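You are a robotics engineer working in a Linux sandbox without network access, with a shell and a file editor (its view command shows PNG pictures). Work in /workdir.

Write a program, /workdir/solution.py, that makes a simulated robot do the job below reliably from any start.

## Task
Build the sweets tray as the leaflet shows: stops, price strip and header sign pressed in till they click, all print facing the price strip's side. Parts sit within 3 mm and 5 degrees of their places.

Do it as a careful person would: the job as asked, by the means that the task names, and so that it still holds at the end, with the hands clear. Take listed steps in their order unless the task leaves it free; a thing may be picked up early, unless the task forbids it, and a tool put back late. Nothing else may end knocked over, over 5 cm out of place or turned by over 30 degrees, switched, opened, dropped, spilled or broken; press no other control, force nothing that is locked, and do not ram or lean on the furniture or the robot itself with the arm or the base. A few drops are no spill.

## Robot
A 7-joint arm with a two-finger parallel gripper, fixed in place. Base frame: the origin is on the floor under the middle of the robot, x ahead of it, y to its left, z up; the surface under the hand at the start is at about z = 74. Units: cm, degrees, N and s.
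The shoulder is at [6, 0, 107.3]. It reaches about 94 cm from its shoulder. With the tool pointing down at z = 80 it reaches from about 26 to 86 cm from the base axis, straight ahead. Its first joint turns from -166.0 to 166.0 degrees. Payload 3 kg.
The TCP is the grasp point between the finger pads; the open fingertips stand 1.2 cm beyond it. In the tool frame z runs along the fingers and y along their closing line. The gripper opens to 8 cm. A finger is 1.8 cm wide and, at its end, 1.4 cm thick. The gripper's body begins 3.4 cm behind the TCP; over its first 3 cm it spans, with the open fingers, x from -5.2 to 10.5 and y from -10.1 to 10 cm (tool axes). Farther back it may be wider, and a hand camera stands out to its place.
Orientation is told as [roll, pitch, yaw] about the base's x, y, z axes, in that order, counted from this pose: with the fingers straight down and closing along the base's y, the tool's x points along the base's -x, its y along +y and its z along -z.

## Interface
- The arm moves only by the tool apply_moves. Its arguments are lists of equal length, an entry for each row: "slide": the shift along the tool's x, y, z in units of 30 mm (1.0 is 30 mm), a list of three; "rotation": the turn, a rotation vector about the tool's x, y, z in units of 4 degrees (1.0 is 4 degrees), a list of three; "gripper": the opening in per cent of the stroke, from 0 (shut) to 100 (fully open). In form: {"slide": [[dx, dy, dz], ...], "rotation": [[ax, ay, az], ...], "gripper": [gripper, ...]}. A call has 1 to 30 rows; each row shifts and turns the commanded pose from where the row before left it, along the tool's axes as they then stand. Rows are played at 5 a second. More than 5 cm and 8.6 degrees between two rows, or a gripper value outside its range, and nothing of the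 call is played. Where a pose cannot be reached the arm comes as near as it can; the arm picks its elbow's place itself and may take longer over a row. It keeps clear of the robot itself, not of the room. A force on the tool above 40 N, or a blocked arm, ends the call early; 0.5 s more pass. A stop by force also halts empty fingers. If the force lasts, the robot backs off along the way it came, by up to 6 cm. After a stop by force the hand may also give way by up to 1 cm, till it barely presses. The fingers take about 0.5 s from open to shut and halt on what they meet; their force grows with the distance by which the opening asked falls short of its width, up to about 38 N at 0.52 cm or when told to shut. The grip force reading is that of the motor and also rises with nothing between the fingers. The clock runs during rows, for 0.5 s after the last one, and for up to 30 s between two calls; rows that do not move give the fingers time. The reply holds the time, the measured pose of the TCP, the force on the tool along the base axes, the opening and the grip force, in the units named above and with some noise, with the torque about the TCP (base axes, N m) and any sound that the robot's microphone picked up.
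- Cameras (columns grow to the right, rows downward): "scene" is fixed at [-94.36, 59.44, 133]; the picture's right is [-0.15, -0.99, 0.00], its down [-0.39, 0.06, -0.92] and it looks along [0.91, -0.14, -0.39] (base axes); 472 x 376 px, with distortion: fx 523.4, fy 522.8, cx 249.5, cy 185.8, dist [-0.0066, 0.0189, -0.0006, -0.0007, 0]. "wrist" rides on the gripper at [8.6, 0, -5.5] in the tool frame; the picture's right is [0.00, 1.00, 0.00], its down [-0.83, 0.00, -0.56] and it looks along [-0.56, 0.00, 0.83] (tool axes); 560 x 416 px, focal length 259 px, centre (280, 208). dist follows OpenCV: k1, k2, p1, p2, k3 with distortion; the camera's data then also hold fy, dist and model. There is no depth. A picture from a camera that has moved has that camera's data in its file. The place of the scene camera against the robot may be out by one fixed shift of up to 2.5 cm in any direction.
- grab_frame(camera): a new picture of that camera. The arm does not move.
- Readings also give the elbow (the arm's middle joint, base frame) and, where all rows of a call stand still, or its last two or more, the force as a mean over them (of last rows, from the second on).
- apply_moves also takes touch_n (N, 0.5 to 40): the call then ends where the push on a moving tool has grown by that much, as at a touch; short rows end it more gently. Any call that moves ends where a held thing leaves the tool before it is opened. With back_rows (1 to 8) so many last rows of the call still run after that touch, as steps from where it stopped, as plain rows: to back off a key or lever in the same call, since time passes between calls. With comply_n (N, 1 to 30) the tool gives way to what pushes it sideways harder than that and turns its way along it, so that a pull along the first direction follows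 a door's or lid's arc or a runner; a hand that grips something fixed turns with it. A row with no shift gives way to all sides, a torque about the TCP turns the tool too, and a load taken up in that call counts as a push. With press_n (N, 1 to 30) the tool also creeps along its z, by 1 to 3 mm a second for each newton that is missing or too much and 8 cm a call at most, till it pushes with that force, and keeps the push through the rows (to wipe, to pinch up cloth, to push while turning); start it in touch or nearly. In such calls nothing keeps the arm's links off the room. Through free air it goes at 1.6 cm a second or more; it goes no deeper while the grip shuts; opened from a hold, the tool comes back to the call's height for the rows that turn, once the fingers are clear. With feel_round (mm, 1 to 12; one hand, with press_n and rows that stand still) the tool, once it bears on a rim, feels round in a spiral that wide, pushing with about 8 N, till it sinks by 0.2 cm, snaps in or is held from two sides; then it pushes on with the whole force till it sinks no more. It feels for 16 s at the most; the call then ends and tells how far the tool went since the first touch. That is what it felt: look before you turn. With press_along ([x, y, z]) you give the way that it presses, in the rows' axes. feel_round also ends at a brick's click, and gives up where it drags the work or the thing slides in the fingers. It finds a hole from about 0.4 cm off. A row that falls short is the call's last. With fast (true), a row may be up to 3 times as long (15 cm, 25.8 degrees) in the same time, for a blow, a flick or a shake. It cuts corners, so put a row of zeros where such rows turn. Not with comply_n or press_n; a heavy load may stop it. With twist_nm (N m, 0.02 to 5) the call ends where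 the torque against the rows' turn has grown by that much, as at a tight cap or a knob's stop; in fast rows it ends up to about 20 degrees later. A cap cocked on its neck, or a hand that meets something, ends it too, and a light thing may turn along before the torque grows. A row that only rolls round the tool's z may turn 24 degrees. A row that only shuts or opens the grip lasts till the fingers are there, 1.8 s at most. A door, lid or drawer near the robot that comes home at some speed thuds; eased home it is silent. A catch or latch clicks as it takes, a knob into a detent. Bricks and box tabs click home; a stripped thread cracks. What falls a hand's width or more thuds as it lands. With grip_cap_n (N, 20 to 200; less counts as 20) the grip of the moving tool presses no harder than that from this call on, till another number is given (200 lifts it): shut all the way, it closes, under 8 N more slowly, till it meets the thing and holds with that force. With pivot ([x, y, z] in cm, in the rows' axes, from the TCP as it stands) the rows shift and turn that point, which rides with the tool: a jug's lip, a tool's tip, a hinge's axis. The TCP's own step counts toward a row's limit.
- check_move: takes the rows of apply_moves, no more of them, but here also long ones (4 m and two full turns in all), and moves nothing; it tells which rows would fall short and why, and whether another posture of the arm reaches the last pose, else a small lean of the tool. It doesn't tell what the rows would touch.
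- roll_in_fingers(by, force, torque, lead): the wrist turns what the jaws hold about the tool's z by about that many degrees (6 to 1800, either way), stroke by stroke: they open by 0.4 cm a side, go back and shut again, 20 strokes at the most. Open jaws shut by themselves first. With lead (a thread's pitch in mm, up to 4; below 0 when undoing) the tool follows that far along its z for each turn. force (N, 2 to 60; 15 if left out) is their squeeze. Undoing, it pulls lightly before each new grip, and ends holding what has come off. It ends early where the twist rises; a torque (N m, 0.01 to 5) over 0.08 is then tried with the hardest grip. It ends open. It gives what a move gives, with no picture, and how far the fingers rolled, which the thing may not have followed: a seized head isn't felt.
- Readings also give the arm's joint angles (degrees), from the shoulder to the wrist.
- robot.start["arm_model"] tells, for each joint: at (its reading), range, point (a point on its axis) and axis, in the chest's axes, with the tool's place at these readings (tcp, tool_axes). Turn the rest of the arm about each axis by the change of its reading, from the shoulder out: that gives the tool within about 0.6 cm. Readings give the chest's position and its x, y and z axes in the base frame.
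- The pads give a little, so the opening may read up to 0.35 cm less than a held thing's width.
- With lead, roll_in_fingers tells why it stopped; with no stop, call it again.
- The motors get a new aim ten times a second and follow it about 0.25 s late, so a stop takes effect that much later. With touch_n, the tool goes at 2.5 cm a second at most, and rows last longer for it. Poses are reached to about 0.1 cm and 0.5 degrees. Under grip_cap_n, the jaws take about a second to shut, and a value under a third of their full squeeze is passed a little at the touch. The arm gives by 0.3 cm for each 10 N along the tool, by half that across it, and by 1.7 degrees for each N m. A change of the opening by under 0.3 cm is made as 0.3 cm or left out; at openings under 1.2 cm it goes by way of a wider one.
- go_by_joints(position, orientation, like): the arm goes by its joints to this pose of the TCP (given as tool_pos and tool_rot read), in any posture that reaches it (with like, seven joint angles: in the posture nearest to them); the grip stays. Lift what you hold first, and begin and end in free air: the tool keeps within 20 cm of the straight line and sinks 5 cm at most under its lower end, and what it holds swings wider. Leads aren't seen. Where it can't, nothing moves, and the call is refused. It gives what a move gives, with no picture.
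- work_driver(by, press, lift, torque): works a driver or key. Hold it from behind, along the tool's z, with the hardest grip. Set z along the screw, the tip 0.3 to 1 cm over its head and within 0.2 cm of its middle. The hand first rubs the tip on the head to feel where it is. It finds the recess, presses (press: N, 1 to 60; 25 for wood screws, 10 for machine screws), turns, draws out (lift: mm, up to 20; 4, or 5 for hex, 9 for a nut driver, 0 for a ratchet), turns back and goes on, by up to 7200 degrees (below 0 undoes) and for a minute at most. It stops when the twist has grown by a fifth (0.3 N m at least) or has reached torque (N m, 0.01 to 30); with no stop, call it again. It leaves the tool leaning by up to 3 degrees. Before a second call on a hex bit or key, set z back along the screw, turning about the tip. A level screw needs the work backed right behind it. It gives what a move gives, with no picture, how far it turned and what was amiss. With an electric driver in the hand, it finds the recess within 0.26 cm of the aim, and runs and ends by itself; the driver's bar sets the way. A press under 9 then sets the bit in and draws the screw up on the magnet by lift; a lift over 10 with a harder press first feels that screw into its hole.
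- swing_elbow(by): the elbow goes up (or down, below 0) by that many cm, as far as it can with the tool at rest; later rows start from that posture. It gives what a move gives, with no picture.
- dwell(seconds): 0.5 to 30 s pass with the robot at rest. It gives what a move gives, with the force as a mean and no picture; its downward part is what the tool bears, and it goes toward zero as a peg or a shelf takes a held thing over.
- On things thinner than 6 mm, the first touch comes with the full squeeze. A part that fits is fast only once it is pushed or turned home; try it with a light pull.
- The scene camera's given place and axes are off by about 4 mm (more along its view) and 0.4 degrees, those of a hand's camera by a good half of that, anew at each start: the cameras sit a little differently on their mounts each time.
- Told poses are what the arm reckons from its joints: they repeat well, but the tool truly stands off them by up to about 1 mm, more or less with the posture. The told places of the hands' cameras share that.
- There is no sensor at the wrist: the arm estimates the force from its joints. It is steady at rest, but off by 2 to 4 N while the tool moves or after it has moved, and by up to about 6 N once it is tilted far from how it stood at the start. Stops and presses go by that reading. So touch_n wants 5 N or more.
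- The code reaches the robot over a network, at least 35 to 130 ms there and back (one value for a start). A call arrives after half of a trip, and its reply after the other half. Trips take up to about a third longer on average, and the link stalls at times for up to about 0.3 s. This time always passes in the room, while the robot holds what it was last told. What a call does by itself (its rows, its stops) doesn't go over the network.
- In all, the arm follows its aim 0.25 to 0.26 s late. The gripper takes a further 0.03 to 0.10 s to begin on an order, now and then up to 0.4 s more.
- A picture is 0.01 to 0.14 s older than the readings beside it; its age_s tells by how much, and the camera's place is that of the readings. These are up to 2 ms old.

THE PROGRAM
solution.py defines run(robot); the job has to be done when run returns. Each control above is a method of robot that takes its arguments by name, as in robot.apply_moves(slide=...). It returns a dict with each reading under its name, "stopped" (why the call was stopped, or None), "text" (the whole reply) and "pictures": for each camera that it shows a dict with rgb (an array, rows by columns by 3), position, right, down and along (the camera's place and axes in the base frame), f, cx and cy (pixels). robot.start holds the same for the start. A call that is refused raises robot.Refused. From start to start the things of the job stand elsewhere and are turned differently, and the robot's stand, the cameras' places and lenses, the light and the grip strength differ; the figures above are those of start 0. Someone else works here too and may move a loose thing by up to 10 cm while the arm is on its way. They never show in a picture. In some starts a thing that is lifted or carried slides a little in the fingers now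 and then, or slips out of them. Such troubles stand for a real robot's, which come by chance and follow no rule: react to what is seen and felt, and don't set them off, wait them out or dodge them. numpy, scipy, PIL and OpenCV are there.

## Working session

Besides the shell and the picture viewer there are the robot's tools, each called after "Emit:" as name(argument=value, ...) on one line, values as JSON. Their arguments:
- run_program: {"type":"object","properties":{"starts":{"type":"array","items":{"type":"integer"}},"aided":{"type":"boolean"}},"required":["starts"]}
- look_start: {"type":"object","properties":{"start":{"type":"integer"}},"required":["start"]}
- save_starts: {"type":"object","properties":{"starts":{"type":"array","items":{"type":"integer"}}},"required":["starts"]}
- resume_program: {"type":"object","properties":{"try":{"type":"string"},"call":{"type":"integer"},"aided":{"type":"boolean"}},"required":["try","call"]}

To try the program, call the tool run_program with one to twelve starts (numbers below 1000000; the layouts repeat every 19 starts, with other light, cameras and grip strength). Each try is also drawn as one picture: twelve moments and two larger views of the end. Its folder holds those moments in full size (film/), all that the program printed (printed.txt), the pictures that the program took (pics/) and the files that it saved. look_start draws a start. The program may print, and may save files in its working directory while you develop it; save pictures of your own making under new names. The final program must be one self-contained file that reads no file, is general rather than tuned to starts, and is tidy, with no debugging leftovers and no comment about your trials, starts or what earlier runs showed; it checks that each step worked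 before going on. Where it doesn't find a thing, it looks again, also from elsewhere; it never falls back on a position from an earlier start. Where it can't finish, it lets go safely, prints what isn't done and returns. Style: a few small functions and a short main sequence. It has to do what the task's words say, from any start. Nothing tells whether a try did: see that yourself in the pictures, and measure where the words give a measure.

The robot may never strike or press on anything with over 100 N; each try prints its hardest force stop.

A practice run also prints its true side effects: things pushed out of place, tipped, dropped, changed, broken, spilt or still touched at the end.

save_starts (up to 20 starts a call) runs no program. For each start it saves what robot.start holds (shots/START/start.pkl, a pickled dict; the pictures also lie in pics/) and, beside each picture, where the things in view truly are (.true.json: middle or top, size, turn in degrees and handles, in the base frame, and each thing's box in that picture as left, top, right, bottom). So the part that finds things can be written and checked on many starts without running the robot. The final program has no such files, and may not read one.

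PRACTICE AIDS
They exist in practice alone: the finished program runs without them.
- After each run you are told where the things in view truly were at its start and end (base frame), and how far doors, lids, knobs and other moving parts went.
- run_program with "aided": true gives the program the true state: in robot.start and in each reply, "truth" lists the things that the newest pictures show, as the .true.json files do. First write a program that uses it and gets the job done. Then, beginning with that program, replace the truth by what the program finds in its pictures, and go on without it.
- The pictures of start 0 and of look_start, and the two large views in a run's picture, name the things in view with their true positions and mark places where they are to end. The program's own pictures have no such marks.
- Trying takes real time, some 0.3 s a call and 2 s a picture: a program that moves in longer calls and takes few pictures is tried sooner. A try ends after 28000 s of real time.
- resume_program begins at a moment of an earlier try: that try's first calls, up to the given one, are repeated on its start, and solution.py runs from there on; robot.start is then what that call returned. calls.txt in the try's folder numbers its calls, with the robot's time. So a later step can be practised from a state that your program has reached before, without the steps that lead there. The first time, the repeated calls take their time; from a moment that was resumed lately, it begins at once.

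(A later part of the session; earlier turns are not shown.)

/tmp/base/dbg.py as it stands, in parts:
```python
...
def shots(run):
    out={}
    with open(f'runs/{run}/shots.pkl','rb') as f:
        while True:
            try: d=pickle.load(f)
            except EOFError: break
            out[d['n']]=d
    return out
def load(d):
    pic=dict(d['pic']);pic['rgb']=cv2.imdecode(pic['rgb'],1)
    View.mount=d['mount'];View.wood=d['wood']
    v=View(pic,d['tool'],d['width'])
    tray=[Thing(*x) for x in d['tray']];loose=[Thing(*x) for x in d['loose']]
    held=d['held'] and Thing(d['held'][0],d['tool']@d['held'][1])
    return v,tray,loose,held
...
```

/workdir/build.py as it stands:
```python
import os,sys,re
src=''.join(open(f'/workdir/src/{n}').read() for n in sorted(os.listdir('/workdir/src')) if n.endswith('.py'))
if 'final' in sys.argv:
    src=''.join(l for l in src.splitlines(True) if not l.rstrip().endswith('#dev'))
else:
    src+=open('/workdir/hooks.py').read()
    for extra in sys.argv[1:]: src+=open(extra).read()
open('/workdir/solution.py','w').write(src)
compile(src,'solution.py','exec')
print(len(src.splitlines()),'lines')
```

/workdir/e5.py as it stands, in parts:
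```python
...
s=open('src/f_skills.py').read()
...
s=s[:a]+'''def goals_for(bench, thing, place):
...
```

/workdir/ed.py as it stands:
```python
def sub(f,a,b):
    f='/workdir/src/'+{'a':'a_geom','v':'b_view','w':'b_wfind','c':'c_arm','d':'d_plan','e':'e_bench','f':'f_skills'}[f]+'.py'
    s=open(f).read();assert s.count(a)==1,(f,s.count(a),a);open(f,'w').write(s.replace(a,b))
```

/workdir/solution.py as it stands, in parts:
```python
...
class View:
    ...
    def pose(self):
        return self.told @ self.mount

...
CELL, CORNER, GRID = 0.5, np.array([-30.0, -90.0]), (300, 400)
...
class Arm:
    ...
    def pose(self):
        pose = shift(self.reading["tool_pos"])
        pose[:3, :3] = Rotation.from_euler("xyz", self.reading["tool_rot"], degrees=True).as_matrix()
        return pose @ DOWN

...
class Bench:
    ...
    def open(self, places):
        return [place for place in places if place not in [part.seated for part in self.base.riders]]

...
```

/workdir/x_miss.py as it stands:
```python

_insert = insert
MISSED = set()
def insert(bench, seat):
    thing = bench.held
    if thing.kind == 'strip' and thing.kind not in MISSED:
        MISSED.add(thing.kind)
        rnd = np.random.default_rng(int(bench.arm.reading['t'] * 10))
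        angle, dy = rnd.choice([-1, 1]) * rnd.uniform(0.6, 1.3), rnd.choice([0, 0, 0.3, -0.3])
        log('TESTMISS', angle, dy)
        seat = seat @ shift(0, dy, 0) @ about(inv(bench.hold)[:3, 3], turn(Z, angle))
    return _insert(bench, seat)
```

Emit:
run_program(starts=[3082,3074,4023,4024,4025,4026], aided=true)

```text
start 3082: the program crashed; ended at 0 s after 0 calls; force stops 0; side effects: none; picture: runs/035_start3082/film.png
truly, at the start (base frame, cm): display tray base middle [60.4, 38.3, 75.5], turned -34.0 degrees; narrow notched rail middle [49.4, 24.7, 74.8], turned -41.0 degrees; wide notched rail middle [48.2, 15.8, 74.8], turned -48.0 degrees; lane divider middle [51.4, 55.7, 77.1], turned -43.0 degrees; lane divider middle [47.9, 61.9, 77.1], turned -63.0 degrees; lane divider middle [34.6, 60.6, 77.1], turned -33.0 degrees; lane divider middle [36.7, 75.5, 77.1], turned -88.0 degrees; spring pusher middle [67.0, 16.2, 76.9], turned -56.0 degrees; price tag middle [87.7, -7.2, 75.8], turned 3.0 degrees; spring pusher middle [76.9, 13.7, 76.9], turned -62.0 degrees; price tag middle [71.8, -3.7, 75.8], turned 48.0 degrees; spring pusher middle [84.5, 7.7, 76.9], turned 135.0 degrees; price tag middle [70.6, 2.8, 75.8], turned -45.0 degrees; front stop middle [36.9, 44.6, 74.5], turned 43.0 degrees; front stop middle [15.2, 64.2, 74.5], turned 60.0 degrees; front stop middle [39.5, 52.6, 74.5], turned 112.0 degrees
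truly, at the end (base frame, cm): display tray base middle [60.4, 38.3, 75.5], turned -34.0 degrees; narrow notched rail middle [49.4, 24.7, 74.8], turned -41.0 degrees; wide notched rail middle [48.2, 15.8, 74.8], turned -48.0 degrees; lane divider middle [51.4, 55.7, 77.1], turned -43.0 degrees; lane divider middle [47.9, 61.9, 77.1], turned -63.0 degrees; lane divider middle [34.6, 60.6, 77.1], turned -33.0 degrees; lane divider middle [36.7, 75.5, 77.1], turned -88.0 degrees; spring pusher middle [67.0, 16.2, 76.9], turned -56.0 degrees; price tag middle [87.7, -7.2, 75.8], turned 3.0 degrees; spring pusher middle [76.9, 13.7, 76.9], turned -62.0 degrees; price tag middle [71.8, -3.7, 75.8], turned 48.0 degrees; spring pusher middle [84.5, 7.7, 76.9], turned 135.0 degrees; price tag middle [70.6, 2.8, 75.8], turned -45.0 degrees; front stop middle [36.9, 44.6, 74.5], turned 43.0 degrees; front stop middle [15.2, 64.2, 74.5], turned 60.0 degrees; front stop middle [39.5, 52.6, 74.5], turned 112.0 degrees
                                                         
                                                                                                   
                                                                                                   
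                                                                                                   
                                                                                                   
                                                                                                   
                                                                                                   
                                                                                                   
                                                                                                   
Traceback (most recent call last):
  File "solution.py", line 1920, in run
    _run(robot)
    ~~~~^^^^^^^
  File "solution.py", line 1873, in run
    bench.survey()
    ~~~~~~~~~~~~^^
  File "solution.py", line 1390, in survey
    views = self.overview(range(-40, 86, 25))
  File "solution.py", line 1370, in overview
    return self.visit([(b, 36, 112, 0) for b in bearings] + [(b, 58, 110, 0) for b in bearings[::-1]])
           ~~~~~~~~~~^^^^^^^^^^^^^^^^^^^^^^^^^^^^^^^^^^^^^^^^^^^^^^^^^^^^^^^^^^^^^^^^^^^^^^^^^^^^^^^^^
  File "solution.py", line 1364, in visit
    self.travel(goal)
    ~~~~~~~~~~~^^^^^^
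  File "solution.py", line 1341, in travel
    arrived = self.head_for(goal)
  File "solution.py", line 1329, in head_for
    up, across, down = self.planner.way(self.arm.pose, goal, self.arm.opening, self.obstacles(), self.table, load)
                       ~~~~~~~~~~~~~~~~^^^^^^^^^^^^^^^^^^^^^^^^^^^^^^^^^^^^^^^^^^^^^^^^^^^^^^^^^^^^^^^^^^^^^^^^^^^
  File "solution.py", line 1216, in way
    ways, room, inside = [], room_within(terrain(obstacles, 0.5) <= TABLE), room_within(table)
                                                                            ~~~~~~~~~~~^^^^^^^
  File "solution.py", line 1115, in room_within
    return cv2.distanceTransform(mask.astype(np.uint8), cv2.DIST_L2, 3) * CELL
                                 ^^^^^^^^^^^
AttributeError: 'NoneType' object has no attribute 'astype'

start 3074: the program crashed; ended at 0 s after 0 calls; force stops 0; side effects: none; picture: runs/035_start3074/film.png
truly, at the start (base frame, cm): display tray base middle [70.2, -12.9, 75.5], turned 180.0 degrees; narrow notched rail middle [52.7, -4.3, 74.8], turned -90.0 degrees; wide notched rail middle [45.1, -8.2, 74.8], turned -85.0 degrees; lane divider middle [75.8, 9.4, 77.1], turned -12.0 degrees; lane divider middle [57.4, 18.5, 77.1], turned 20.0 degrees; lane divider middle [87.3, 29.9, 77.1], turned 170.0 degrees; lane divider middle [76.7, 25.1, 77.1], turned 126.0 degrees; spring pusher middle [61.4, -29.1, 76.9], turned 96.0 degrees; price tag middle [56.0, -51.6, 75.8], turned 114.0 degrees; spring pusher middle [59.5, -36.9, 76.9], turned 82.0 degrees; price tag middle [45.7, -29.3, 75.8], turned -105.0 degrees; spring pusher middle [68.6, -47.8, 76.9], turned 93.0 degrees; price tag middle [55.1, -45.1, 75.8], turned 115.0 degrees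; front stop middle [68.0, 16.3, 74.5], turned 176.0 degrees; front stop middle [63.7, 30.1, 74.5], turned -132.0 degrees; front stop middle [66.1, 4.7, 74.5], turned 157.0 degrees
truly, at the end (base frame, cm): display tray base middle [70.2, -12.9, 75.5], turned 180.0 degrees; narrow notched rail middle [52.7, -4.3, 74.8], turned -90.0 degrees; wide notched rail middle [45.1, -8.2, 74.8], turned -85.0 degrees; lane divider middle [75.8, 9.4, 77.1], turned -12.0 degrees; lane divider middle [57.4, 18.5, 77.1], turned 20.0 degrees; lane divider middle [87.3, 29.9, 77.1], turned 170.0 degrees; lane divider middle [76.7, 25.1, 77.1], turned 126.0 degrees; spring pusher middle [61.4, -29.1, 76.9], turned 96.0 degrees; price tag middle [56.0, -51.6, 75.8], turned 114.0 degrees; spring pusher middle [59.5, -36.9, 76.9], turned 82.0 degrees; price tag middle [45.7, -29.3, 75.8], turned -105.0 degrees; spring pusher middle [68.6, -47.8, 76.9], turned 93.0 degrees; price tag middle [55.1, -45.1, 75.8], turned 115.0 degrees; front stop middle [68.0, 16.3, 74.5], turned 176.0 degrees; front stop middle [63.7, 30.1, 74.5], turned -132.0 degrees; front stop middle [66.1, 4.7, 74.5], turned 157.0 degrees
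                                                         
                                                                                                   
                                                                                                   
                                                                                                   
                                                                                                   
                                                                                                   
                                                                                                   
                                                                                                   
                                                                                                   
Traceback (most recent call last):
  File "solution.py", line 1920, in run
    _run(robot)
    ~~~~^^^^^^^
  File "solution.py", line 1873, in run
    bench.survey()
    ~~~~~~~~~~~~^^
  File "solution.py", line 1390, in survey
    views = self.overview(range(-40, 86, 25))
  File "solution.py", line 1370, in overview
    return self.visit([(b, 36, 112, 0) for b in bearings] + [(b, 58, 110, 0) for b in bearings[::-1]])
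           ~~~~~~~~~~^^^^^^^^^^^^^^^^^^^^^^^^^^^^^^^^^^^^^^^^^^^^^^^^^^^^^^^^^^^^^^^^^^^^^^^^^^^^^^^^^
  File "solution.py", line 1364, in visit
    self.travel(goal)
    ~~~~~~~~~~~^^^^^^
  File "solution.py", line 1341, in travel
    arrived = self.head_for(goal)
  File "solution.py", line 1329, in head_for
    up, across, down = self.planner.way(self.arm.pose, goal, self.arm.opening, self.obstacles(), self.table, load)
                       ~~~~~~~~~~~~~~~~^^^^^^^^^^^^^^^^^^^^^^^^^^^^^^^^^^^^^^^^^^^^^^^^^^^^^^^^^^^^^^^^^^^^^^^^^^^
  File "solution.py", line 1216, in way
    ways, room, inside = [], room_within(terrain(obstacles, 0.5) <= TABLE), room_within(table)
                                                                            ~~~~~~~~~~~^^^^^^^
  File "solution.py", line 1115, in room_within
    return cv2.distanceTransform(mask.astype(np.uint8), cv2.DIST_L2, 3) * CELL
                                 ^^^^^^^^^^^
AttributeError: 'NoneType' object has no attribute 'astype'

start 4023: the program crashed; ended at 0 s after 0 calls; force stops 0; side effects: none; picture: runs/035_start4023/film.png
truly, at the start (base frame, cm): display tray base middle [47.2, 40.2, 75.5], turned -45.0 degrees; narrow notched rail middle [36.8, 29.5, 74.8], turned -44.0 degrees; wide notched rail middle [32.6, 24.5, 74.8], turned -41.0 degrees; lane divider middle [30.8, 52.7, 77.1], turned 129.0 degrees; lane divider middle [38.1, 63.1, 77.1], turned 42.0 degrees; lane divider middle [26.6, 60.2, 77.1], turned 123.0 degrees; lane divider middle [9.3, 71.9, 77.1], turned -10.0 degrees; spring pusher middle [49.1, 13.6, 76.9], turned -28.0 degrees; price tag middle [62.5, 28.5, 75.8], turned 18.0 degrees; spring pusher middle [62.6, 14.5, 76.9], turned 139.0 degrees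; price tag middle [59.8, 2.1, 75.8], turned -17.0 degrees; spring pusher middle [75.5, 5.2, 76.9], turned 27.0 degrees; price tag middle [62.3, -4.8, 75.8], turned -149.0 degrees; front stop middle [28.1, 83.0, 74.5], turned 69.0 degrees; front stop middle [21.8, 68.0, 74.5], turned -10.0 degrees; front stop middle [19.0, 47.0, 74.5], turned 154.0 degrees
truly, at the end (base frame, cm): display tray base middle [47.2, 40.2, 75.5], turned -45.0 degrees; narrow notched rail middle [36.8, 29.5, 74.8], turned -44.0 degrees; wide notched rail middle [32.6, 24.5, 74.8], turned -41.0 degrees; lane divider middle [30.8, 52.7, 77.1], turned 129.0 degrees; lane divider middle [38.1, 63.1, 77.1], turned 42.0 degrees; lane divider middle [26.6, 60.2, 77.1], turned 123.0 degrees; lane divider middle [9.3, 71.9, 77.1], turned -10.0 degrees; spring pusher middle [49.1, 13.6, 76.9], turned -28.0 degrees; price tag middle [62.5, 28.5, 75.8], turned 18.0 degrees; spring pusher middle [62.6, 14.5, 76.9], turned 139.0 degrees; price tag middle [59.8, 2.1, 75.8], turned -17.0 degrees; spring pusher middle [75.5, 5.2, 76.9], turned 27.0 degrees; price tag middle [62.3, -4.8, 75.8], turned -149.0 degrees; front stop middle [28.1, 83.0, 74.5], turned 69.0 degrees; front stop middle [21.8, 68.0, 74.5], turned -10.0 degrees; front stop middle [19.0, 47.0, 74.5], turned 154.0 degrees
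                                                         
                                                                                                   
                                                                                                   
                                                                                                   
                                                                                                   
                                                                                                   
                                                                                                   
                                                                                                   
                                                                                                   
Traceback (most recent call last):
  File "solution.py", line 1920, in run
    _run(robot)
    ~~~~^^^^^^^
  File "solution.py", line 1873, in run
    bench.survey()
    ~~~~~~~~~~~~^^
  File "solution.py", line 1390, in survey
    views = self.overview(range(-40, 86, 25))
  File "solution.py", line 1370, in overview
    return self.visit([(b, 36, 112, 0) for b in bearings] + [(b, 58, 110, 0) for b in bearings[::-1]])
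           ~~~~~~~~~~^^^^^^^^^^^^^^^^^^^^^^^^^^^^^^^^^^^^^^^^^^^^^^^^^^^^^^^^^^^^^^^^^^^^^^^^^^^^^^^^^
  File "solution.py", line 1364, in visit
    self.travel(goal)
    ~~~~~~~~~~~^^^^^^
  File "solution.py", line 1341, in travel
    arrived = self.head_for(goal)
  File "solution.py", line 1329, in head_for
    up, across, down = self.planner.way(self.arm.pose, goal, self.arm.opening, self.obstacles(), self.table, load)
                       ~~~~~~~~~~~~~~~~^^^^^^^^^^^^^^^^^^^^^^^^^^^^^^^^^^^^^^^^^^^^^^^^^^^^^^^^^^^^^^^^^^^^^^^^^^^
  File "solution.py", line 1216, in way
    ways, room, inside = [], room_within(terrain(obstacles, 0.5) <= TABLE), room_within(table)
                                                                            ~~~~~~~~~~~^^^^^^^
  File "solution.py", line 1115, in room_within
    return cv2.distanceTransform(mask.astype(np.uint8), cv2.DIST_L2, 3) * CELL
                                 ^^^^^^^^^^^
AttributeError: 'NoneType' object has no attribute 'astype'

start 4024: the program crashed; ended at 0 s after 0 calls; force stops 0; side effects: none; picture: runs/035_start4024/film.png
truly, at the start (base frame, cm): display tray base middle [70.2, -12.9, 75.5], turned 180.0 degrees; narrow notched rail middle [52.7, -4.3, 74.8], turned -90.0 degrees; wide notched rail middle [45.1, -8.2, 74.8], turned -85.0 degrees; lane divider middle [75.8, 9.4, 77.1], turned -12.0 degrees; lane divider middle [57.4, 18.5, 77.1], turned 20.0 degrees; lane divider middle [87.3, 29.9, 77.1], turned 170.0 degrees; lane divider middle [76.7, 25.1, 77.1], turned 126.0 degrees; spring pusher middle [61.4, -29.1, 76.9], turned 96.0 degrees; price tag middle [56.0, -51.6, 75.8], turned 114.0 degrees; spring pusher middle [59.5, -36.9, 76.9], turned 82.0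 degrees; price tag middle [45.7, -29.3, 75.8], turned -105.0 degrees; spring pusher middle [68.6, -47.8, 76.9], turned 93.0 degrees; price tag middle [55.1, -45.1, 75.8], turned 115.0 degrees; front stop middle [68.0, 16.3, 74.5], turned 176.0 degrees; front stop middle [63.7, 30.1, 74.5], turned -132.0 degrees; front stop middle [66.1, 4.7, 74.5], turned 157.0 degrees
truly, at the end (base frame, cm): display tray base middle [70.2, -12.9, 75.5], turned 180.0 degrees; narrow notched rail middle [52.7, -4.3, 74.8], turned -90.0 degrees; wide notched rail middle [45.1, -8.2, 74.8], turned -85.0 degrees; lane divider middle [75.8, 9.4, 77.1], turned -12.0 degrees; lane divider middle [57.4, 18.5, 77.1], turned 20.0 degrees; lane divider middle [87.3, 29.9, 77.1], turned 170.0 degrees; lane divider middle [76.7, 25.1, 77.1], turned 126.0 degrees; spring pusher middle [61.4, -29.1, 76.9], turned 96.0 degrees; price tag middle [56.0, -51.6, 75.8], turned 114.0 degrees; spring pusher middle [59.5, -36.9, 76.9], turned 82.0 degrees; price tag middle [45.7, -29.3, 75.8], turned -105.0 degrees; spring pusher middle [68.6, -47.8, 76.9], turned 93.0 degrees; price tag middle [55.1, -45.1, 75.8], turned 115.0 degrees; front stop middle [68.0, 16.3, 74.5], turned 176.0 degrees; front stop middle [63.7, 30.1, 74.5], turned -132.0 degrees; front stop middle [66.1, 4.7, 74.5], turned 157.0 degrees
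                                                         
                                                                                                   
                                                                                                   
                                                                                                   
                                                                                                   
                                                                                                   
                                                                                                   
                                                                                                   
                                                                                                   
Traceback (most recent call last):
  File "solution.py", line 1920, in run
    _run(robot)
    ~~~~^^^^^^^
  File "solution.py", line 1873, in run
    bench.survey()
    ~~~~~~~~~~~~^^
  File "solution.py", line 1390, in survey
    views = self.overview(range(-40, 86, 25))
  File "solution.py", line 1370, in overview
    return self.visit([(b, 36, 112, 0) for b in bearings] + [(b, 58, 110, 0) for b in bearings[::-1]])
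           ~~~~~~~~~~^^^^^^^^^^^^^^^^^^^^^^^^^^^^^^^^^^^^^^^^^^^^^^^^^^^^^^^^^^^^^^^^^^^^^^^^^^^^^^^^^
  File "solution.py", line 1364, in visit
    self.travel(goal)
    ~~~~~~~~~~~^^^^^^
  File "solution.py", line 1341, in travel
    arrived = self.head_for(goal)
  File "solution.py", line 1329, in head_for
    up, across, down = self.planner.way(self.arm.pose, goal, self.arm.opening, self.obstacles(), self.table, load)
                       ~~~~~~~~~~~~~~~~^^^^^^^^^^^^^^^^^^^^^^^^^^^^^^^^^^^^^^^^^^^^^^^^^^^^^^^^^^^^^^^^^^^^^^^^^^^
  File "solution.py", line 1216, in way
    ways, room, inside = [], room_within(terrain(obstacles, 0.5) <= TABLE), room_within(table)
                                                                            ~~~~~~~~~~~^^^^^^^
  File "solution.py", line 1115, in room_within
    return cv2.distanceTransform(mask.astype(np.uint8), cv2.DIST_L2, 3) * CELL
                                 ^^^^^^^^^^^
AttributeError: 'NoneType' object has no attribute 'astype'

start 4025: the program crashed; ended at 0 s after 0 calls; force stops 0; side effects: none; picture: runs/035_start4025/film.png
truly, at the start (base frame, cm): display tray base middle [54.3, 33.1, 75.5], turned -45.0 degrees; narrow notched rail middle [43.1, 23.6, 74.8], turned -45.0 degrees; wide notched rail middle [39.0, 17.6, 74.8], turned -49.0 degrees; lane divider middle [43.2, 53.6, 77.1], turned 27.0 degrees; lane divider middle [59.8, 49.5, 77.1], turned -140.0 degrees; lane divider middle [28.5, 51.1, 77.1], turned -17.0 degrees; lane divider middle [31.8, 75.8, 77.1], turned 143.0 degrees; spring pusher middle [63.1, 14.1, 76.9], turned -24.0 degrees; price tag middle [65.1, 6.5, 75.8], turned 33.0 degrees; spring pusher middle [86.7, 6.9, 76.9], turned 31.0 degrees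; price tag middle [62.5, -3.8, 75.8], turned 177.0 degrees; spring pusher middle [77.7, -1.3, 76.9], turned -42.0 degrees; price tag middle [77.2, 12.2, 75.8], turned -131.0 degrees; front stop middle [15.0, 59.5, 74.5], turned 41.0 degrees; front stop middle [32.5, 38.3, 74.5], turned 173.0 degrees; front stop middle [42.6, 72.7, 74.5], turned 160.0 degrees
truly, at the end (base frame, cm): display tray base middle [54.3, 33.1, 75.5], turned -45.0 degrees; narrow notched rail middle [43.1, 23.6, 74.8], turned -45.0 degrees; wide notched rail middle [39.0, 17.6, 74.8], turned -49.0 degrees; lane divider middle [43.2, 53.6, 77.1], turned 27.0 degrees; lane divider middle [59.8, 49.5, 77.1], turned -140.0 degrees; lane divider middle [28.5, 51.1, 77.1], turned -17.0 degrees; lane divider middle [31.8, 75.8, 77.1], turned 143.0 degrees; spring pusher middle [63.1, 14.1, 76.9], turned -24.0 degrees; price tag middle [65.1, 6.5, 75.8], turned 33.0 degrees; spring pusher middle [86.7, 6.9, 76.9], turned 31.0 degrees; price tag middle [62.5, -3.8, 75.8], turned 177.0 degrees; spring pusher middle [77.7, -1.3, 76.9], turned -42.0 degrees; price tag middle [77.2, 12.2, 75.8], turned -131.0 degrees; front stop middle [15.0, 59.5, 74.5], turned 41.0 degrees; front stop middle [32.5, 38.3, 74.5], turned 173.0 degrees; front stop middle [42.6, 72.7, 74.5], turned 160.0 degrees
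                                                         
                                                                                                   
                                                                                                   
                                                                                                   
                                                                                                   
                                                                                                   
                                                                                                   
                                                                                                   
                                                                                                   
Traceback (most recent call last):
  File "solution.py", line 1920, in run
    _run(robot)
    ~~~~^^^^^^^
  File "solution.py", line 1873, in run
    bench.survey()
    ~~~~~~~~~~~~^^
  File "solution.py", line 1390, in survey
    views = self.overview(range(-40, 86, 25))
  File "solution.py", line 1370, in overview
    return self.visit([(b, 36, 112, 0) for b in bearings] + [(b, 58, 110, 0) for b in bearings[::-1]])
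           ~~~~~~~~~~^^^^^^^^^^^^^^^^^^^^^^^^^^^^^^^^^^^^^^^^^^^^^^^^^^^^^^^^^^^^^^^^^^^^^^^^^^^^^^^^^
  File "solution.py", line 1364, in visit
    self.travel(goal)
    ~~~~~~~~~~~^^^^^^
  File "solution.py", line 1341, in travel
    arrived = self.head_for(goal)
  File "solution.py", line 1329, in head_for
    up, across, down = self.planner.way(self.arm.pose, goal, self.arm.opening, self.obstacles(), self.table, load)
                       ~~~~~~~~~~~~~~~~^^^^^^^^^^^^^^^^^^^^^^^^^^^^^^^^^^^^^^^^^^^^^^^^^^^^^^^^^^^^^^^^^^^^^^^^^^^
  File "solution.py", line 1216, in way
    ways, room, inside = [], room_within(terrain(obstacles, 0.5) <= TABLE), room_within(table)
                                                                            ~~~~~~~~~~~^^^^^^^
  File "solution.py", line 1115, in room_within
    return cv2.distanceTransform(mask.astype(np.uint8), cv2.DIST_L2, 3) * CELL
                                 ^^^^^^^^^^^
AttributeError: 'NoneType' object has no attribute 'astype'

start 4026: the program crashed; ended at 0 s after 0 calls; force stops 0; side effects: none; picture: runs/035_start4026/film.png
truly, at the start (base frame, cm): display tray base middle [50.8, 43.7, 75.5], turned -45.0 degrees; narrow notched rail middle [40.2, 33.1, 74.8], turned -45.0 degrees; wide notched rail middle [43.4, 21.6, 74.8], turned -39.0 degrees; lane divider middle [37.9, 75.7, 77.1], turned 47.0 degrees; lane divider middle [25.8, 56.5, 77.1], turned -44.0 degrees; lane divider middle [25.3, 62.7, 77.1], turned -44.0 degrees; lane divider middle [26.5, 71.7, 77.1], turned -54.0 degrees; spring pusher middle [63.6, 25.9, 76.9], turned -48.0 degrees; price tag middle [77.3, 0.6, 75.8], turned -156.0 degrees; spring pusher middle [65.1, 18.4, 76.9], turned -45.0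 degrees; price tag middle [69.1, 5.0, 75.8], turned -56.0 degrees; spring pusher middle [81.5, 13.5, 76.9], turned -120.0 degrees; price tag middle [56.0, 10.0, 75.8], turned -95.0 degrees; front stop middle [10.7, 50.7, 74.5], turned 102.0 degrees; front stop middle [15.2, 63.8, 74.5], turned 137.0 degrees; front stop middle [17.7, 79.6, 74.5], turned -58.0 degrees
truly, at the end (base frame, cm): display tray base middle [50.8, 43.7, 75.5], turned -45.0 degrees; narrow notched rail middle [40.2, 33.1, 74.8], turned -45.0 degrees; wide notched rail middle [43.4, 21.6, 74.8], turned -39.0 degrees; lane divider middle [37.9, 75.7, 77.1], turned 47.0 degrees; lane divider middle [25.8, 56.5, 77.1], turned -44.0 degrees; lane divider middle [25.3, 62.7, 77.1], turned -44.0 degrees; lane divider middle [26.5, 71.7, 77.1], turned -54.0 degrees; spring pusher middle [63.6, 25.9, 76.9], turned -48.0 degrees; price tag middle [77.3, 0.6, 75.8], turned -156.0 degrees; spring pusher middle [65.1, 18.4, 76.9], turned -45.0 degrees; price tag middle [69.1, 5.0, 75.8], turned -56.0 degrees; spring pusher middle [81.5, 13.5, 76.9], turned -120.0 degrees; price tag middle [56.0, 10.0, 75.8], turned -95.0 degrees; front stop middle [10.7, 50.7, 74.5], turned 102.0 degrees; front stop middle [15.2, 63.8, 74.5], turned 137.0 degrees; front stop middle [17.7, 79.6, 74.5], turned -58.0 degrees
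                                                         
                                                                                                   
                                                                                                   
                                                                                                   
                                                                                                   
                                                                                                   
                                                                                                   
                                                                                                   
                                                                                                   
Traceback (most recent call last):
  File "solution.py", line 1920, in run
    _run(robot)
    ~~~~^^^^^^^
  File "solution.py", line 1873, in run
    bench.survey()
    ~~~~~~~~~~~~^^
  File "solution.py", line 1390, in survey
    views = self.overview(range(-40, 86, 25))
  File "solution.py", line 1370, in overview
    return self.visit([(b, 36, 112, 0) for b in bearings] + [(b, 58, 110, 0) for b in bearings[::-1]])
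           ~~~~~~~~~~^^^^^^^^^^^^^^^^^^^^^^^^^^^^^^^^^^^^^^^^^^^^^^^^^^^^^^^^^^^^^^^^^^^^^^^^^^^^^^^^^
  File "solution.py", line 1364, in visit
    self.travel(goal)
    ~~~~~~~~~~~^^^^^^
  File "solution.py", line 1341, in travel
    arrived = self.head_for(goal)
  File "solution.py", line 1329, in head_for
    up, across, down = self.planner.way(self.arm.pose, goal, self.arm.opening, self.obstacles(), self.table, load)
                       ~~~~~~~~~~~~~~~~^^^^^^^^^^^^^^^^^^^^^^^^^^^^^^^^^^^^^^^^^^^^^^^^^^^^^^^^^^^^^^^^^^^^^^^^^^^
  File "solution.py", line 1216, in way
    ways, room, inside = [], room_within(terrain(obstacles, 0.5) <= TABLE), room_within(table)
                                                                            ~~~~~~~~~~~^^^^^^^
  File "solution.py", line 1115, in room_within
    return cv2.distanceTransform(mask.astype(np.uint8), cv2.DIST_L2, 3) * CELL
                                 ^^^^^^^^^^^
AttributeError: 'NoneType' object has no attribute 'astype'
```

```bash
cd /workdir && export OMP_NUM_THREADS=1 OPENBLAS_NUM_THREADS=1; python - <<'E'
from ed import sub
sub('e',"self.base, self.loose, self.sought, self.table = self.lost[0], [], set(), None","self.base, self.loose, self.sought, self.table = self.lost[0], [], set(), np.zeros(GRID, bool)")
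E
cat > smoke.py <<'E'
"""Replays recorded pictures against solution.py with a mock arm, up to the first insertion."""
import runpy,pickle,sys,os,numpy as np,cv2
from scipy.spatial.transform import Rotation as R
run=sys.argv[1] if len(sys.argv)>1 else '034_start3011'
S=[]
with open(f'/workdir/runs/{run}/shots.pkl','rb') as f:
    for _ in range(22): S.append(pickle.load(f))
g=runpy.run_path('/workdir/solution.py');os.chdir('/tmp')
class Done(BaseException): pass
class Robot:
    class Refused(Exception): pass
    start=pickle.load(open('/workdir/shots/0/start.pkl','rb'))
    def __init__(s):
        s.pose=g['Arm'](s).pose;s.n=0;s.w=8
    def read(s): return {'tool_pos':s.pose[:3,3].tolist(),'tool_rot':R.from_matrix((s.pose@g['DOWN'])[:3,:3]).as_euler('xyz',degrees=True).tolist(),'stopped':None,'text':'','width':s.w,'joint angles':[0]*7}
    def apply_moves(s,slide,rotation,gripper,**k):
        for a,b in zip(slide,rotation): s.pose=s.pose@g['shift'](np.array(a)*3)@g['turn'](b,4)
        s.w=gripper[-1]*.08 or S[min(s.n,21)]['width'];return s.read()
    def grab_frame(s,camera):
        if s.n>=len(S): raise Done
        d=S[s.n];s.n+=1;pic=dict(d['pic']);pic['rgb']=cv2.imdecode(pic['rgb'],1);s.pose=d['tool'];s.w=d['width']
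        return {**s.read(),'pictures':{'wrist':pic}}
try: g['run'](Robot())
except Done: print('smoke ok')
E
python build.py x_miss.py; python smoke.py | grep -v "^ *$" | tail -8 | cut -c1-160
```

```text
1935 lines
[    0 p20]   in hand [ 0.    0.06  0.01 -0.03 -0.28 -0.05] [1.24 0.92 0.95 0.89]  w 4.06 
[    0 p20]   aimed [-0.08  0.03 -0.   -0.22  0.43 -0.07]
[    0 p20]   inserted left -0.2 False [-0.   -0.   -0.21 -0.22  0.43 -0.07] [0.0, 0.0, 0.0] []
[    0 p21]   check wide rail [ 0.    0.01  0.02 -0.    0.02 -0.03] [2.88 0.94 0.94] [2.07 0.93 0.14]
[    0 p21] MOVE narrow rail [ 40.8  25.9  74.8 133.1  -0.   -0.    1. ] cost 8.9 grip [-9.2  0.   2. ] 2.0 lean 0 skew (0, 0) ('narrow rail', 0, 5.9, 0)
[    0 p21] travel [ 25.  45.  83.   0.  -0. -72.] top 13.0 end 0.0
[    0 p22] real time 31 cpu 34
smoke ok
```

Emit:
run_program(starts=[3082,3074,4023,4024,4025,4026], aided=true)

```text
start 3082: the program ran to its end; ended at 1148 s after 612 calls; force stops 0; side effects: none; picture: runs/036_start3082/film.png
truly, at the start (base frame, cm): display tray base middle [60.4, 38.3, 75.5], turned -34.0 degrees; narrow notched rail middle [49.4, 24.7, 74.8], turned -41.0 degrees; wide notched rail middle [48.2, 15.8, 74.8], turned -48.0 degrees; lane divider middle [51.4, 55.7, 77.1], turned -43.0 degrees; lane divider middle [47.9, 61.9, 77.1], turned -63.0 degrees; lane divider middle [34.6, 60.6, 77.1], turned -33.0 degrees; lane divider middle [36.7, 75.5, 77.1], turned -88.0 degrees; spring pusher middle [67.0, 16.2, 76.9], turned -56.0 degrees; price tag middle [87.7, -7.2, 75.8], turned 3.0 degrees; spring pusher middle [76.9, 13.7, 76.9], turned -62.0 degrees; price tag middle [71.8, -3.7, 75.8], turned 48.0 degrees; spring pusher middle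 [84.5, 7.7, 76.9], turned 135.0 degrees; price tag middle [70.6, 2.8, 75.8], turned -45.0 degrees; front stop middle [36.9, 44.6, 74.5], turned 43.0 degrees; front stop middle [15.2, 64.2, 74.5], turned 60.0 degrees; front stop middle [39.5, 52.6, 74.5], turned 112.0 degrees
truly, at the end (base frame, cm): display tray base middle [60.5, 38.3, 75.5], turned -34.0 degrees; narrow notched rail middle [63.8, 43.2, 76.6], turned -34.0 degrees; wide notched rail middle [56.9, 33.2, 76.6], turned -34.0 degrees; lane divider middle [52.0, 44.6, 78.9], turned 145.0 degrees; lane divider middle [63.6, 36.6, 78.9], turned -35.0 degrees; lane divider middle [57.8, 40.6, 78.9], turned -35.0 degrees; lane divider middle [69.4, 32.7, 78.9], turned 145.0 degrees; spring pusher middle [60.7, 38.7, 78.7], turned -35.0 degrees; price tag middle [49.2, 34.4, 78.4], turned -34.0 degrees; spring pusher middle [66.5, 34.7, 78.7], turned -35.0 degrees; price tag middle [55.0, 30.4, 78.4], turned -34.0 degrees; spring pusher middle [55.0, 42.7, 78.7], turned -35.0 degrees; price tag middle [60.8, 26.4, 78.4], turned -35.0 degrees; front stop middle [62.2, 28.5, 78.6], turned -34.0 degrees; front stop middle [50.6, 36.4, 78.6], turned -34.0 degrees; front stop middle [56.4, 32.4, 78.6], turned -34.0 degrees

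start 3074: the program ran to its end; ended at 1111 s after 591 calls; force stops 0; side effects: none; picture: runs/036_start3074/film.png
truly, at the start (base frame, cm): display tray base middle [70.2, -12.9, 75.5], turned 180.0 degrees; narrow notched rail middle [52.7, -4.3, 74.8], turned -90.0 degrees; wide notched rail middle [45.1, -8.2, 74.8], turned -85.0 degrees; lane divider middle [75.8, 9.4, 77.1], turned -12.0 degrees; lane divider middle [57.4, 18.5, 77.1], turned 20.0 degrees; lane divider middle [87.3, 29.9, 77.1], turned 170.0 degrees; lane divider middle [76.7, 25.1, 77.1], turned 126.0 degrees; spring pusher middle [61.4, -29.1, 76.9], turned 96.0 degrees; price tag middle [56.0, -51.6, 75.8], turned 114.0 degrees; spring pusher middle [59.5, -36.9, 76.9], turned 82.0 degrees; price tag middle [45.7, -29.3, 75.8], turned -105.0 degrees; spring pusher middle [68.6, -47.8, 76.9], turned 93.0 degrees; price tag middle [55.1, -45.1, 75.8], turned 115.0 degrees; front stop middle [68.0, 16.3, 74.5], turned 176.0 degrees; front stop middle [63.7, 30.1, 74.5], turned -132.0 degrees; front stop middle [66.1, 4.7, 74.5], turned 157.0 degrees
truly, at the end (base frame, cm): display tray base middle [70.2, -12.9, 75.5], turned 180.0 degrees; narrow notched rail middle [70.3, -18.9, 76.6], turned 0.0 degrees; wide notched rail middle [70.3, -6.7, 76.6], turned 180.0 degrees; lane divider middle [73.8, -13.3, 78.9], turned 180.0 degrees; lane divider middle [66.8, -13.4, 78.9], turned 180.0 degrees; lane divider middle [59.8, -13.3, 78.9], turned 0.0 degrees; lane divider middle [80.8, -13.3, 78.9], turned 0.0 degrees; spring pusher middle [63.2, -13.3, 78.7], turned 180.0 degrees; price tag middle [77.3, -3.4, 78.4], turned 180.0 degrees; spring pusher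 middle [77.3, -13.3, 78.7], turned 180.0 degrees; price tag middle [70.3, -3.3, 78.4], turned -180.0 degrees; spring pusher middle [70.3, -13.3, 78.7], turned 180.0 degrees; price tag middle [63.3, -3.3, 78.4], turned -180.0 degrees; front stop middle [63.3, -5.7, 78.6], turned 0.0 degrees; front stop middle [77.3, -5.7, 78.6], turned 0.0 degrees; front stop middle [70.3, -5.7, 78.6], turned -1.0 degrees

start 4023: the program ran to its end; ended at 1135 s after 591 calls; force stops 0; side effects: none; picture: runs/036_start4023/film.png
truly, at the start (base frame, cm): display tray base middle [47.2, 40.2, 75.5], turned -45.0 degrees; narrow notched rail middle [36.8, 29.5, 74.8], turned -44.0 degrees; wide notched rail middle [32.6, 24.5, 74.8], turned -41.0 degrees; lane divider middle [30.8, 52.7, 77.1], turned 129.0 degrees; lane divider middle [38.1, 63.1, 77.1], turned 42.0 degrees; lane divider middle [26.6, 60.2, 77.1], turned 123.0 degrees; lane divider middle [9.3, 71.9, 77.1], turned -10.0 degrees; spring pusher middle [49.1, 13.6, 76.9], turned -28.0 degrees; price tag middle [62.5, 28.5, 75.8], turned 18.0 degrees; spring pusher middle [62.6, 14.5, 76.9], turned 139.0 degrees; price tag middle [59.8, 2.1, 75.8], turned -17.0 degrees; spring pusher middle [75.5, 5.2, 76.9], turned 27.0 degrees; price tag middle [62.3, -4.8, 75.8], turned -149.0 degrees; front stop middle [28.1, 83.0, 74.5], turned 69.0 degrees; front stop middle [21.8, 68.0, 74.5], turned -10.0 degrees; front stop middle [19.0, 47.0, 74.5], turned 154.0 degrees
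truly, at the end (base frame, cm): display tray base middle [47.2, 40.2, 75.5], turned -45.0 degrees; narrow notched rail middle [51.4, 44.4, 76.6], turned 135.0 degrees; wide notched rail middle [42.9, 35.9, 76.6], turned -45.0 degrees; lane divider middle [55.0, 33.1, 78.9], turned -45.0 degrees; lane divider middle [45.1, 43.0, 78.9], turned -45.0 degrees; lane divider middle [40.1, 48.0, 78.9], turned 135.0 degrees; lane divider middle [50.0, 38.1, 78.9], turned 135.0 degrees; spring pusher middle [52.4, 35.6, 78.7], turned -45.0 degrees; price tag middle [35.5, 38.3, 78.4], turned -45.0 degrees; spring pusher middle [42.5, 45.5, 78.7], turned -45.0 degrees; price tag middle [40.4, 33.4, 78.4], turned -45.0 degrees; spring pusher middle [47.4, 40.5, 78.7], turned -45.0 degrees; price tag middle [45.4, 28.5, 78.4], turned -45.0 degrees; front stop middle [47.1, 30.2, 78.6], turned -45.0 degrees; front stop middle [42.2, 35.2, 78.6], turned -45.0 degrees; front stop middle [37.2, 40.1, 78.6], turned -45.0 degrees

start 4024: the program ran to its end; ended at 1285 s after 710 calls; force stops 0; side effects: none; picture: runs/036_start4024/film.png
truly, at the start (base frame, cm): display tray base middle [70.2, -12.9, 75.5], turned 180.0 degrees; narrow notched rail middle [52.7, -4.3, 74.8], turned -90.0 degrees; wide notched rail middle [45.1, -8.2, 74.8], turned -85.0 degrees; lane divider middle [75.8, 9.4, 77.1], turned -12.0 degrees; lane divider middle [57.4, 18.5, 77.1], turned 20.0 degrees; lane divider middle [87.3, 29.9, 77.1], turned 170.0 degrees; lane divider middle [76.7, 25.1, 77.1], turned 126.0 degrees; spring pusher middle [61.4, -29.1, 76.9], turned 96.0 degrees; price tag middle [56.0, -51.6, 75.8], turned 114.0 degrees; spring pusher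 middle [59.5, -36.9, 76.9], turned 82.0 degrees; price tag middle [45.7, -29.3, 75.8], turned -105.0 degrees; spring pusher middle [68.6, -47.8, 76.9], turned 93.0 degrees; price tag middle [55.1, -45.1, 75.8], turned 115.0 degrees; front stop middle [68.0, 16.3, 74.5], turned 176.0 degrees; front stop middle [63.7, 30.1, 74.5], turned -132.0 degrees; front stop middle [66.1, 4.7, 74.5], turned 157.0 degrees
truly, at the end (base frame, cm): display tray base middle [70.2, -12.9, 75.5], turned 180.0 degrees; narrow notched rail middle [70.2, -18.8, 76.6], turned 0.0 degrees; wide notched rail middle [70.3, -6.7, 76.6], turned -180.0 degrees; lane divider middle [66.8, -13.4, 78.9], turned 0.0 degrees; lane divider middle [80.8, -13.4, 78.9], turned -180.0 degrees; lane divider middle [59.7, -13.4, 78.9], turned 180.0 degrees; lane divider middle [73.8, -13.4, 78.9], turned 0.0 degrees; spring pusher middle [63.2, -13.3, 78.7], turned 180.0 degrees; price tag middle [77.3, -3.4, 78.4], turned 180.0 degrees; spring pusher middle [70.3, -13.3, 78.7], turned 180.0 degrees; price tag middle [70.3, -3.3, 78.4], turned 180.0 degrees; spring pusher middle [77.3, -13.3, 78.7], turned -180.0 degrees; price tag middle [63.3, -3.3, 78.4], turned 180.0 degrees; front stop middle [63.3, -5.7, 78.6], turned 0.0 degrees; front stop middle [77.3, -5.7, 78.6], turned 0.0 degrees; front stop middle [70.3, -5.7, 78.6], turned -1.0 degrees

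start 4025: the program ran to its end; ended at 1059 s after 562 calls; force stops 0; side effects: none; picture: runs/036_start4025/film.png
truly, at the start (base frame, cm): display tray base middle [54.3, 33.1, 75.5], turned -45.0 degrees; narrow notched rail middle [43.1, 23.6, 74.8], turned -45.0 degrees; wide notched rail middle [39.0, 17.6, 74.8], turned -49.0 degrees; lane divider middle [43.2, 53.6, 77.1], turned 27.0 degrees; lane divider middle [59.8, 49.5, 77.1], turned -140.0 degrees; lane divider middle [28.5, 51.1, 77.1], turned -17.0 degrees; lane divider middle [31.8, 75.8, 77.1], turned 143.0 degrees; spring pusher middle [63.1, 14.1, 76.9], turned -24.0 degrees; price tag middle [65.1, 6.5, 75.8], turned 33.0 degrees; spring pusher middle [86.7, 6.9, 76.9], turned 31.0 degrees; price tag middle [62.5, -3.8, 75.8], turned 177.0 degrees; spring pusher middle [77.7, -1.3, 76.9], turned -42.0 degrees; price tag middle [77.2, 12.2, 75.8], turned -131.0 degrees; front stop middle [15.0, 59.5, 74.5], turned 41.0 degrees; front stop middle [32.5, 38.3, 74.5], turned 173.0 degrees; front stop middle [42.6, 72.7, 74.5], turned 160.0 degrees
truly, at the end (base frame, cm): display tray base middle [54.3, 33.1, 75.5], turned -45.0 degrees; narrow notched rail middle [58.5, 37.3, 76.6], turned -45.0 degrees; wide notched rail middle [49.9, 28.8, 76.6], turned -45.0 degrees; lane divider middle [52.1, 35.9, 78.9], turned -45.0 degrees; lane divider middle [62.1, 26.0, 78.9], turned -45.0 degrees; lane divider middle [47.2, 40.9, 78.9], turned -45.0 degrees; lane divider middle [57.0, 31.0, 78.9], turned 135.0 degrees; spring pusher middle [54.6, 33.4, 78.7], turned -45.0 degrees; price tag middle [42.5, 31.3, 78.4], turned -45.0 degrees; spring pusher middle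 [59.6, 28.5, 78.7], turned -45.0 degrees; price tag middle [47.5, 26.4, 78.4], turned -45.0 degrees; spring pusher middle [49.6, 38.4, 78.7], turned -45.0 degrees; price tag middle [52.4, 21.4, 78.4], turned -45.0 degrees; front stop middle [44.3, 33.0, 78.6], turned 135.0 degrees; front stop middle [49.2, 28.1, 78.6], turned -45.0 degrees; front stop middle [54.2, 23.1, 78.6], turned -45.0 degrees

start 4026: the program ran to its end; ended at 1421 s after 760 calls; force stops 1, the hardest at 40 N; side effects: none; picture: runs/036_start4026/film.png
truly, at the start (base frame, cm): display tray base middle [50.8, 43.7, 75.5], turned -45.0 degrees; narrow notched rail middle [40.2, 33.1, 74.8], turned -45.0 degrees; wide notched rail middle [43.4, 21.6, 74.8], turned -39.0 degrees; lane divider middle [37.9, 75.7, 77.1], turned 47.0 degrees; lane divider middle [25.8, 56.5, 77.1], turned -44.0 degrees; lane divider middle [25.3, 62.7, 77.1], turned -44.0 degrees; lane divider middle [26.5, 71.7, 77.1], turned -54.0 degrees; spring pusher middle [63.6, 25.9, 76.9], turned -48.0 degrees; price tag middle [77.3, 0.6, 75.8], turned -156.0 degrees; spring pusher middle [65.1, 18.4, 76.9], turned -45.0 degrees; price tag middle [69.1, 5.0, 75.8], turned -56.0 degrees; spring pusher middle [81.5, 13.5, 76.9], turned -120.0 degrees; price tag middle [56.0, 10.0, 75.8], turned -95.0 degrees; front stop middle [10.7, 50.7, 74.5], turned 102.0 degrees; front stop middle [15.2, 63.8, 74.5], turned 137.0 degrees; front stop middle [17.7, 79.6, 74.5], turned -58.0 degrees
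truly, at the end (base frame, cm): display tray base middle [50.8, 43.7, 75.5], turned -45.0 degrees; narrow notched rail middle [55.0, 47.9, 76.6], turned -45.0 degrees; wide notched rail middle [46.5, 39.4, 76.6], turned -45.0 degrees; lane divider middle [58.5, 36.5, 78.9], turned 135.0 degrees; lane divider middle [48.7, 46.5, 78.9], turned 135.0 degrees; lane divider middle [53.7, 41.5, 78.9], turned 135.0 degrees; lane divider middle [43.7, 51.5, 78.9], turned -45.0 degrees; spring pusher middle [46.2, 48.9, 78.7], turned -45.0 degrees; price tag middle [39.1, 41.9, 78.4], turned -45.0 degrees; spring pusher middle [51.2, 44.0, 78.7], turned -45.0 degrees; price tag middle [44.0, 37.0, 78.4], turned -45.0 degrees; spring pusher middle [56.1, 39.1, 78.7], turned -45.0 degrees; price tag middle [49.0, 32.0, 78.4], turned -45.0 degrees; front stop middle [50.8, 33.7, 78.6], turned 135.0 degrees; front stop middle [45.8, 38.6, 78.6], turned -45.0 degrees; front stop middle [40.9, 43.6, 78.6], turned -45.0 degrees
```

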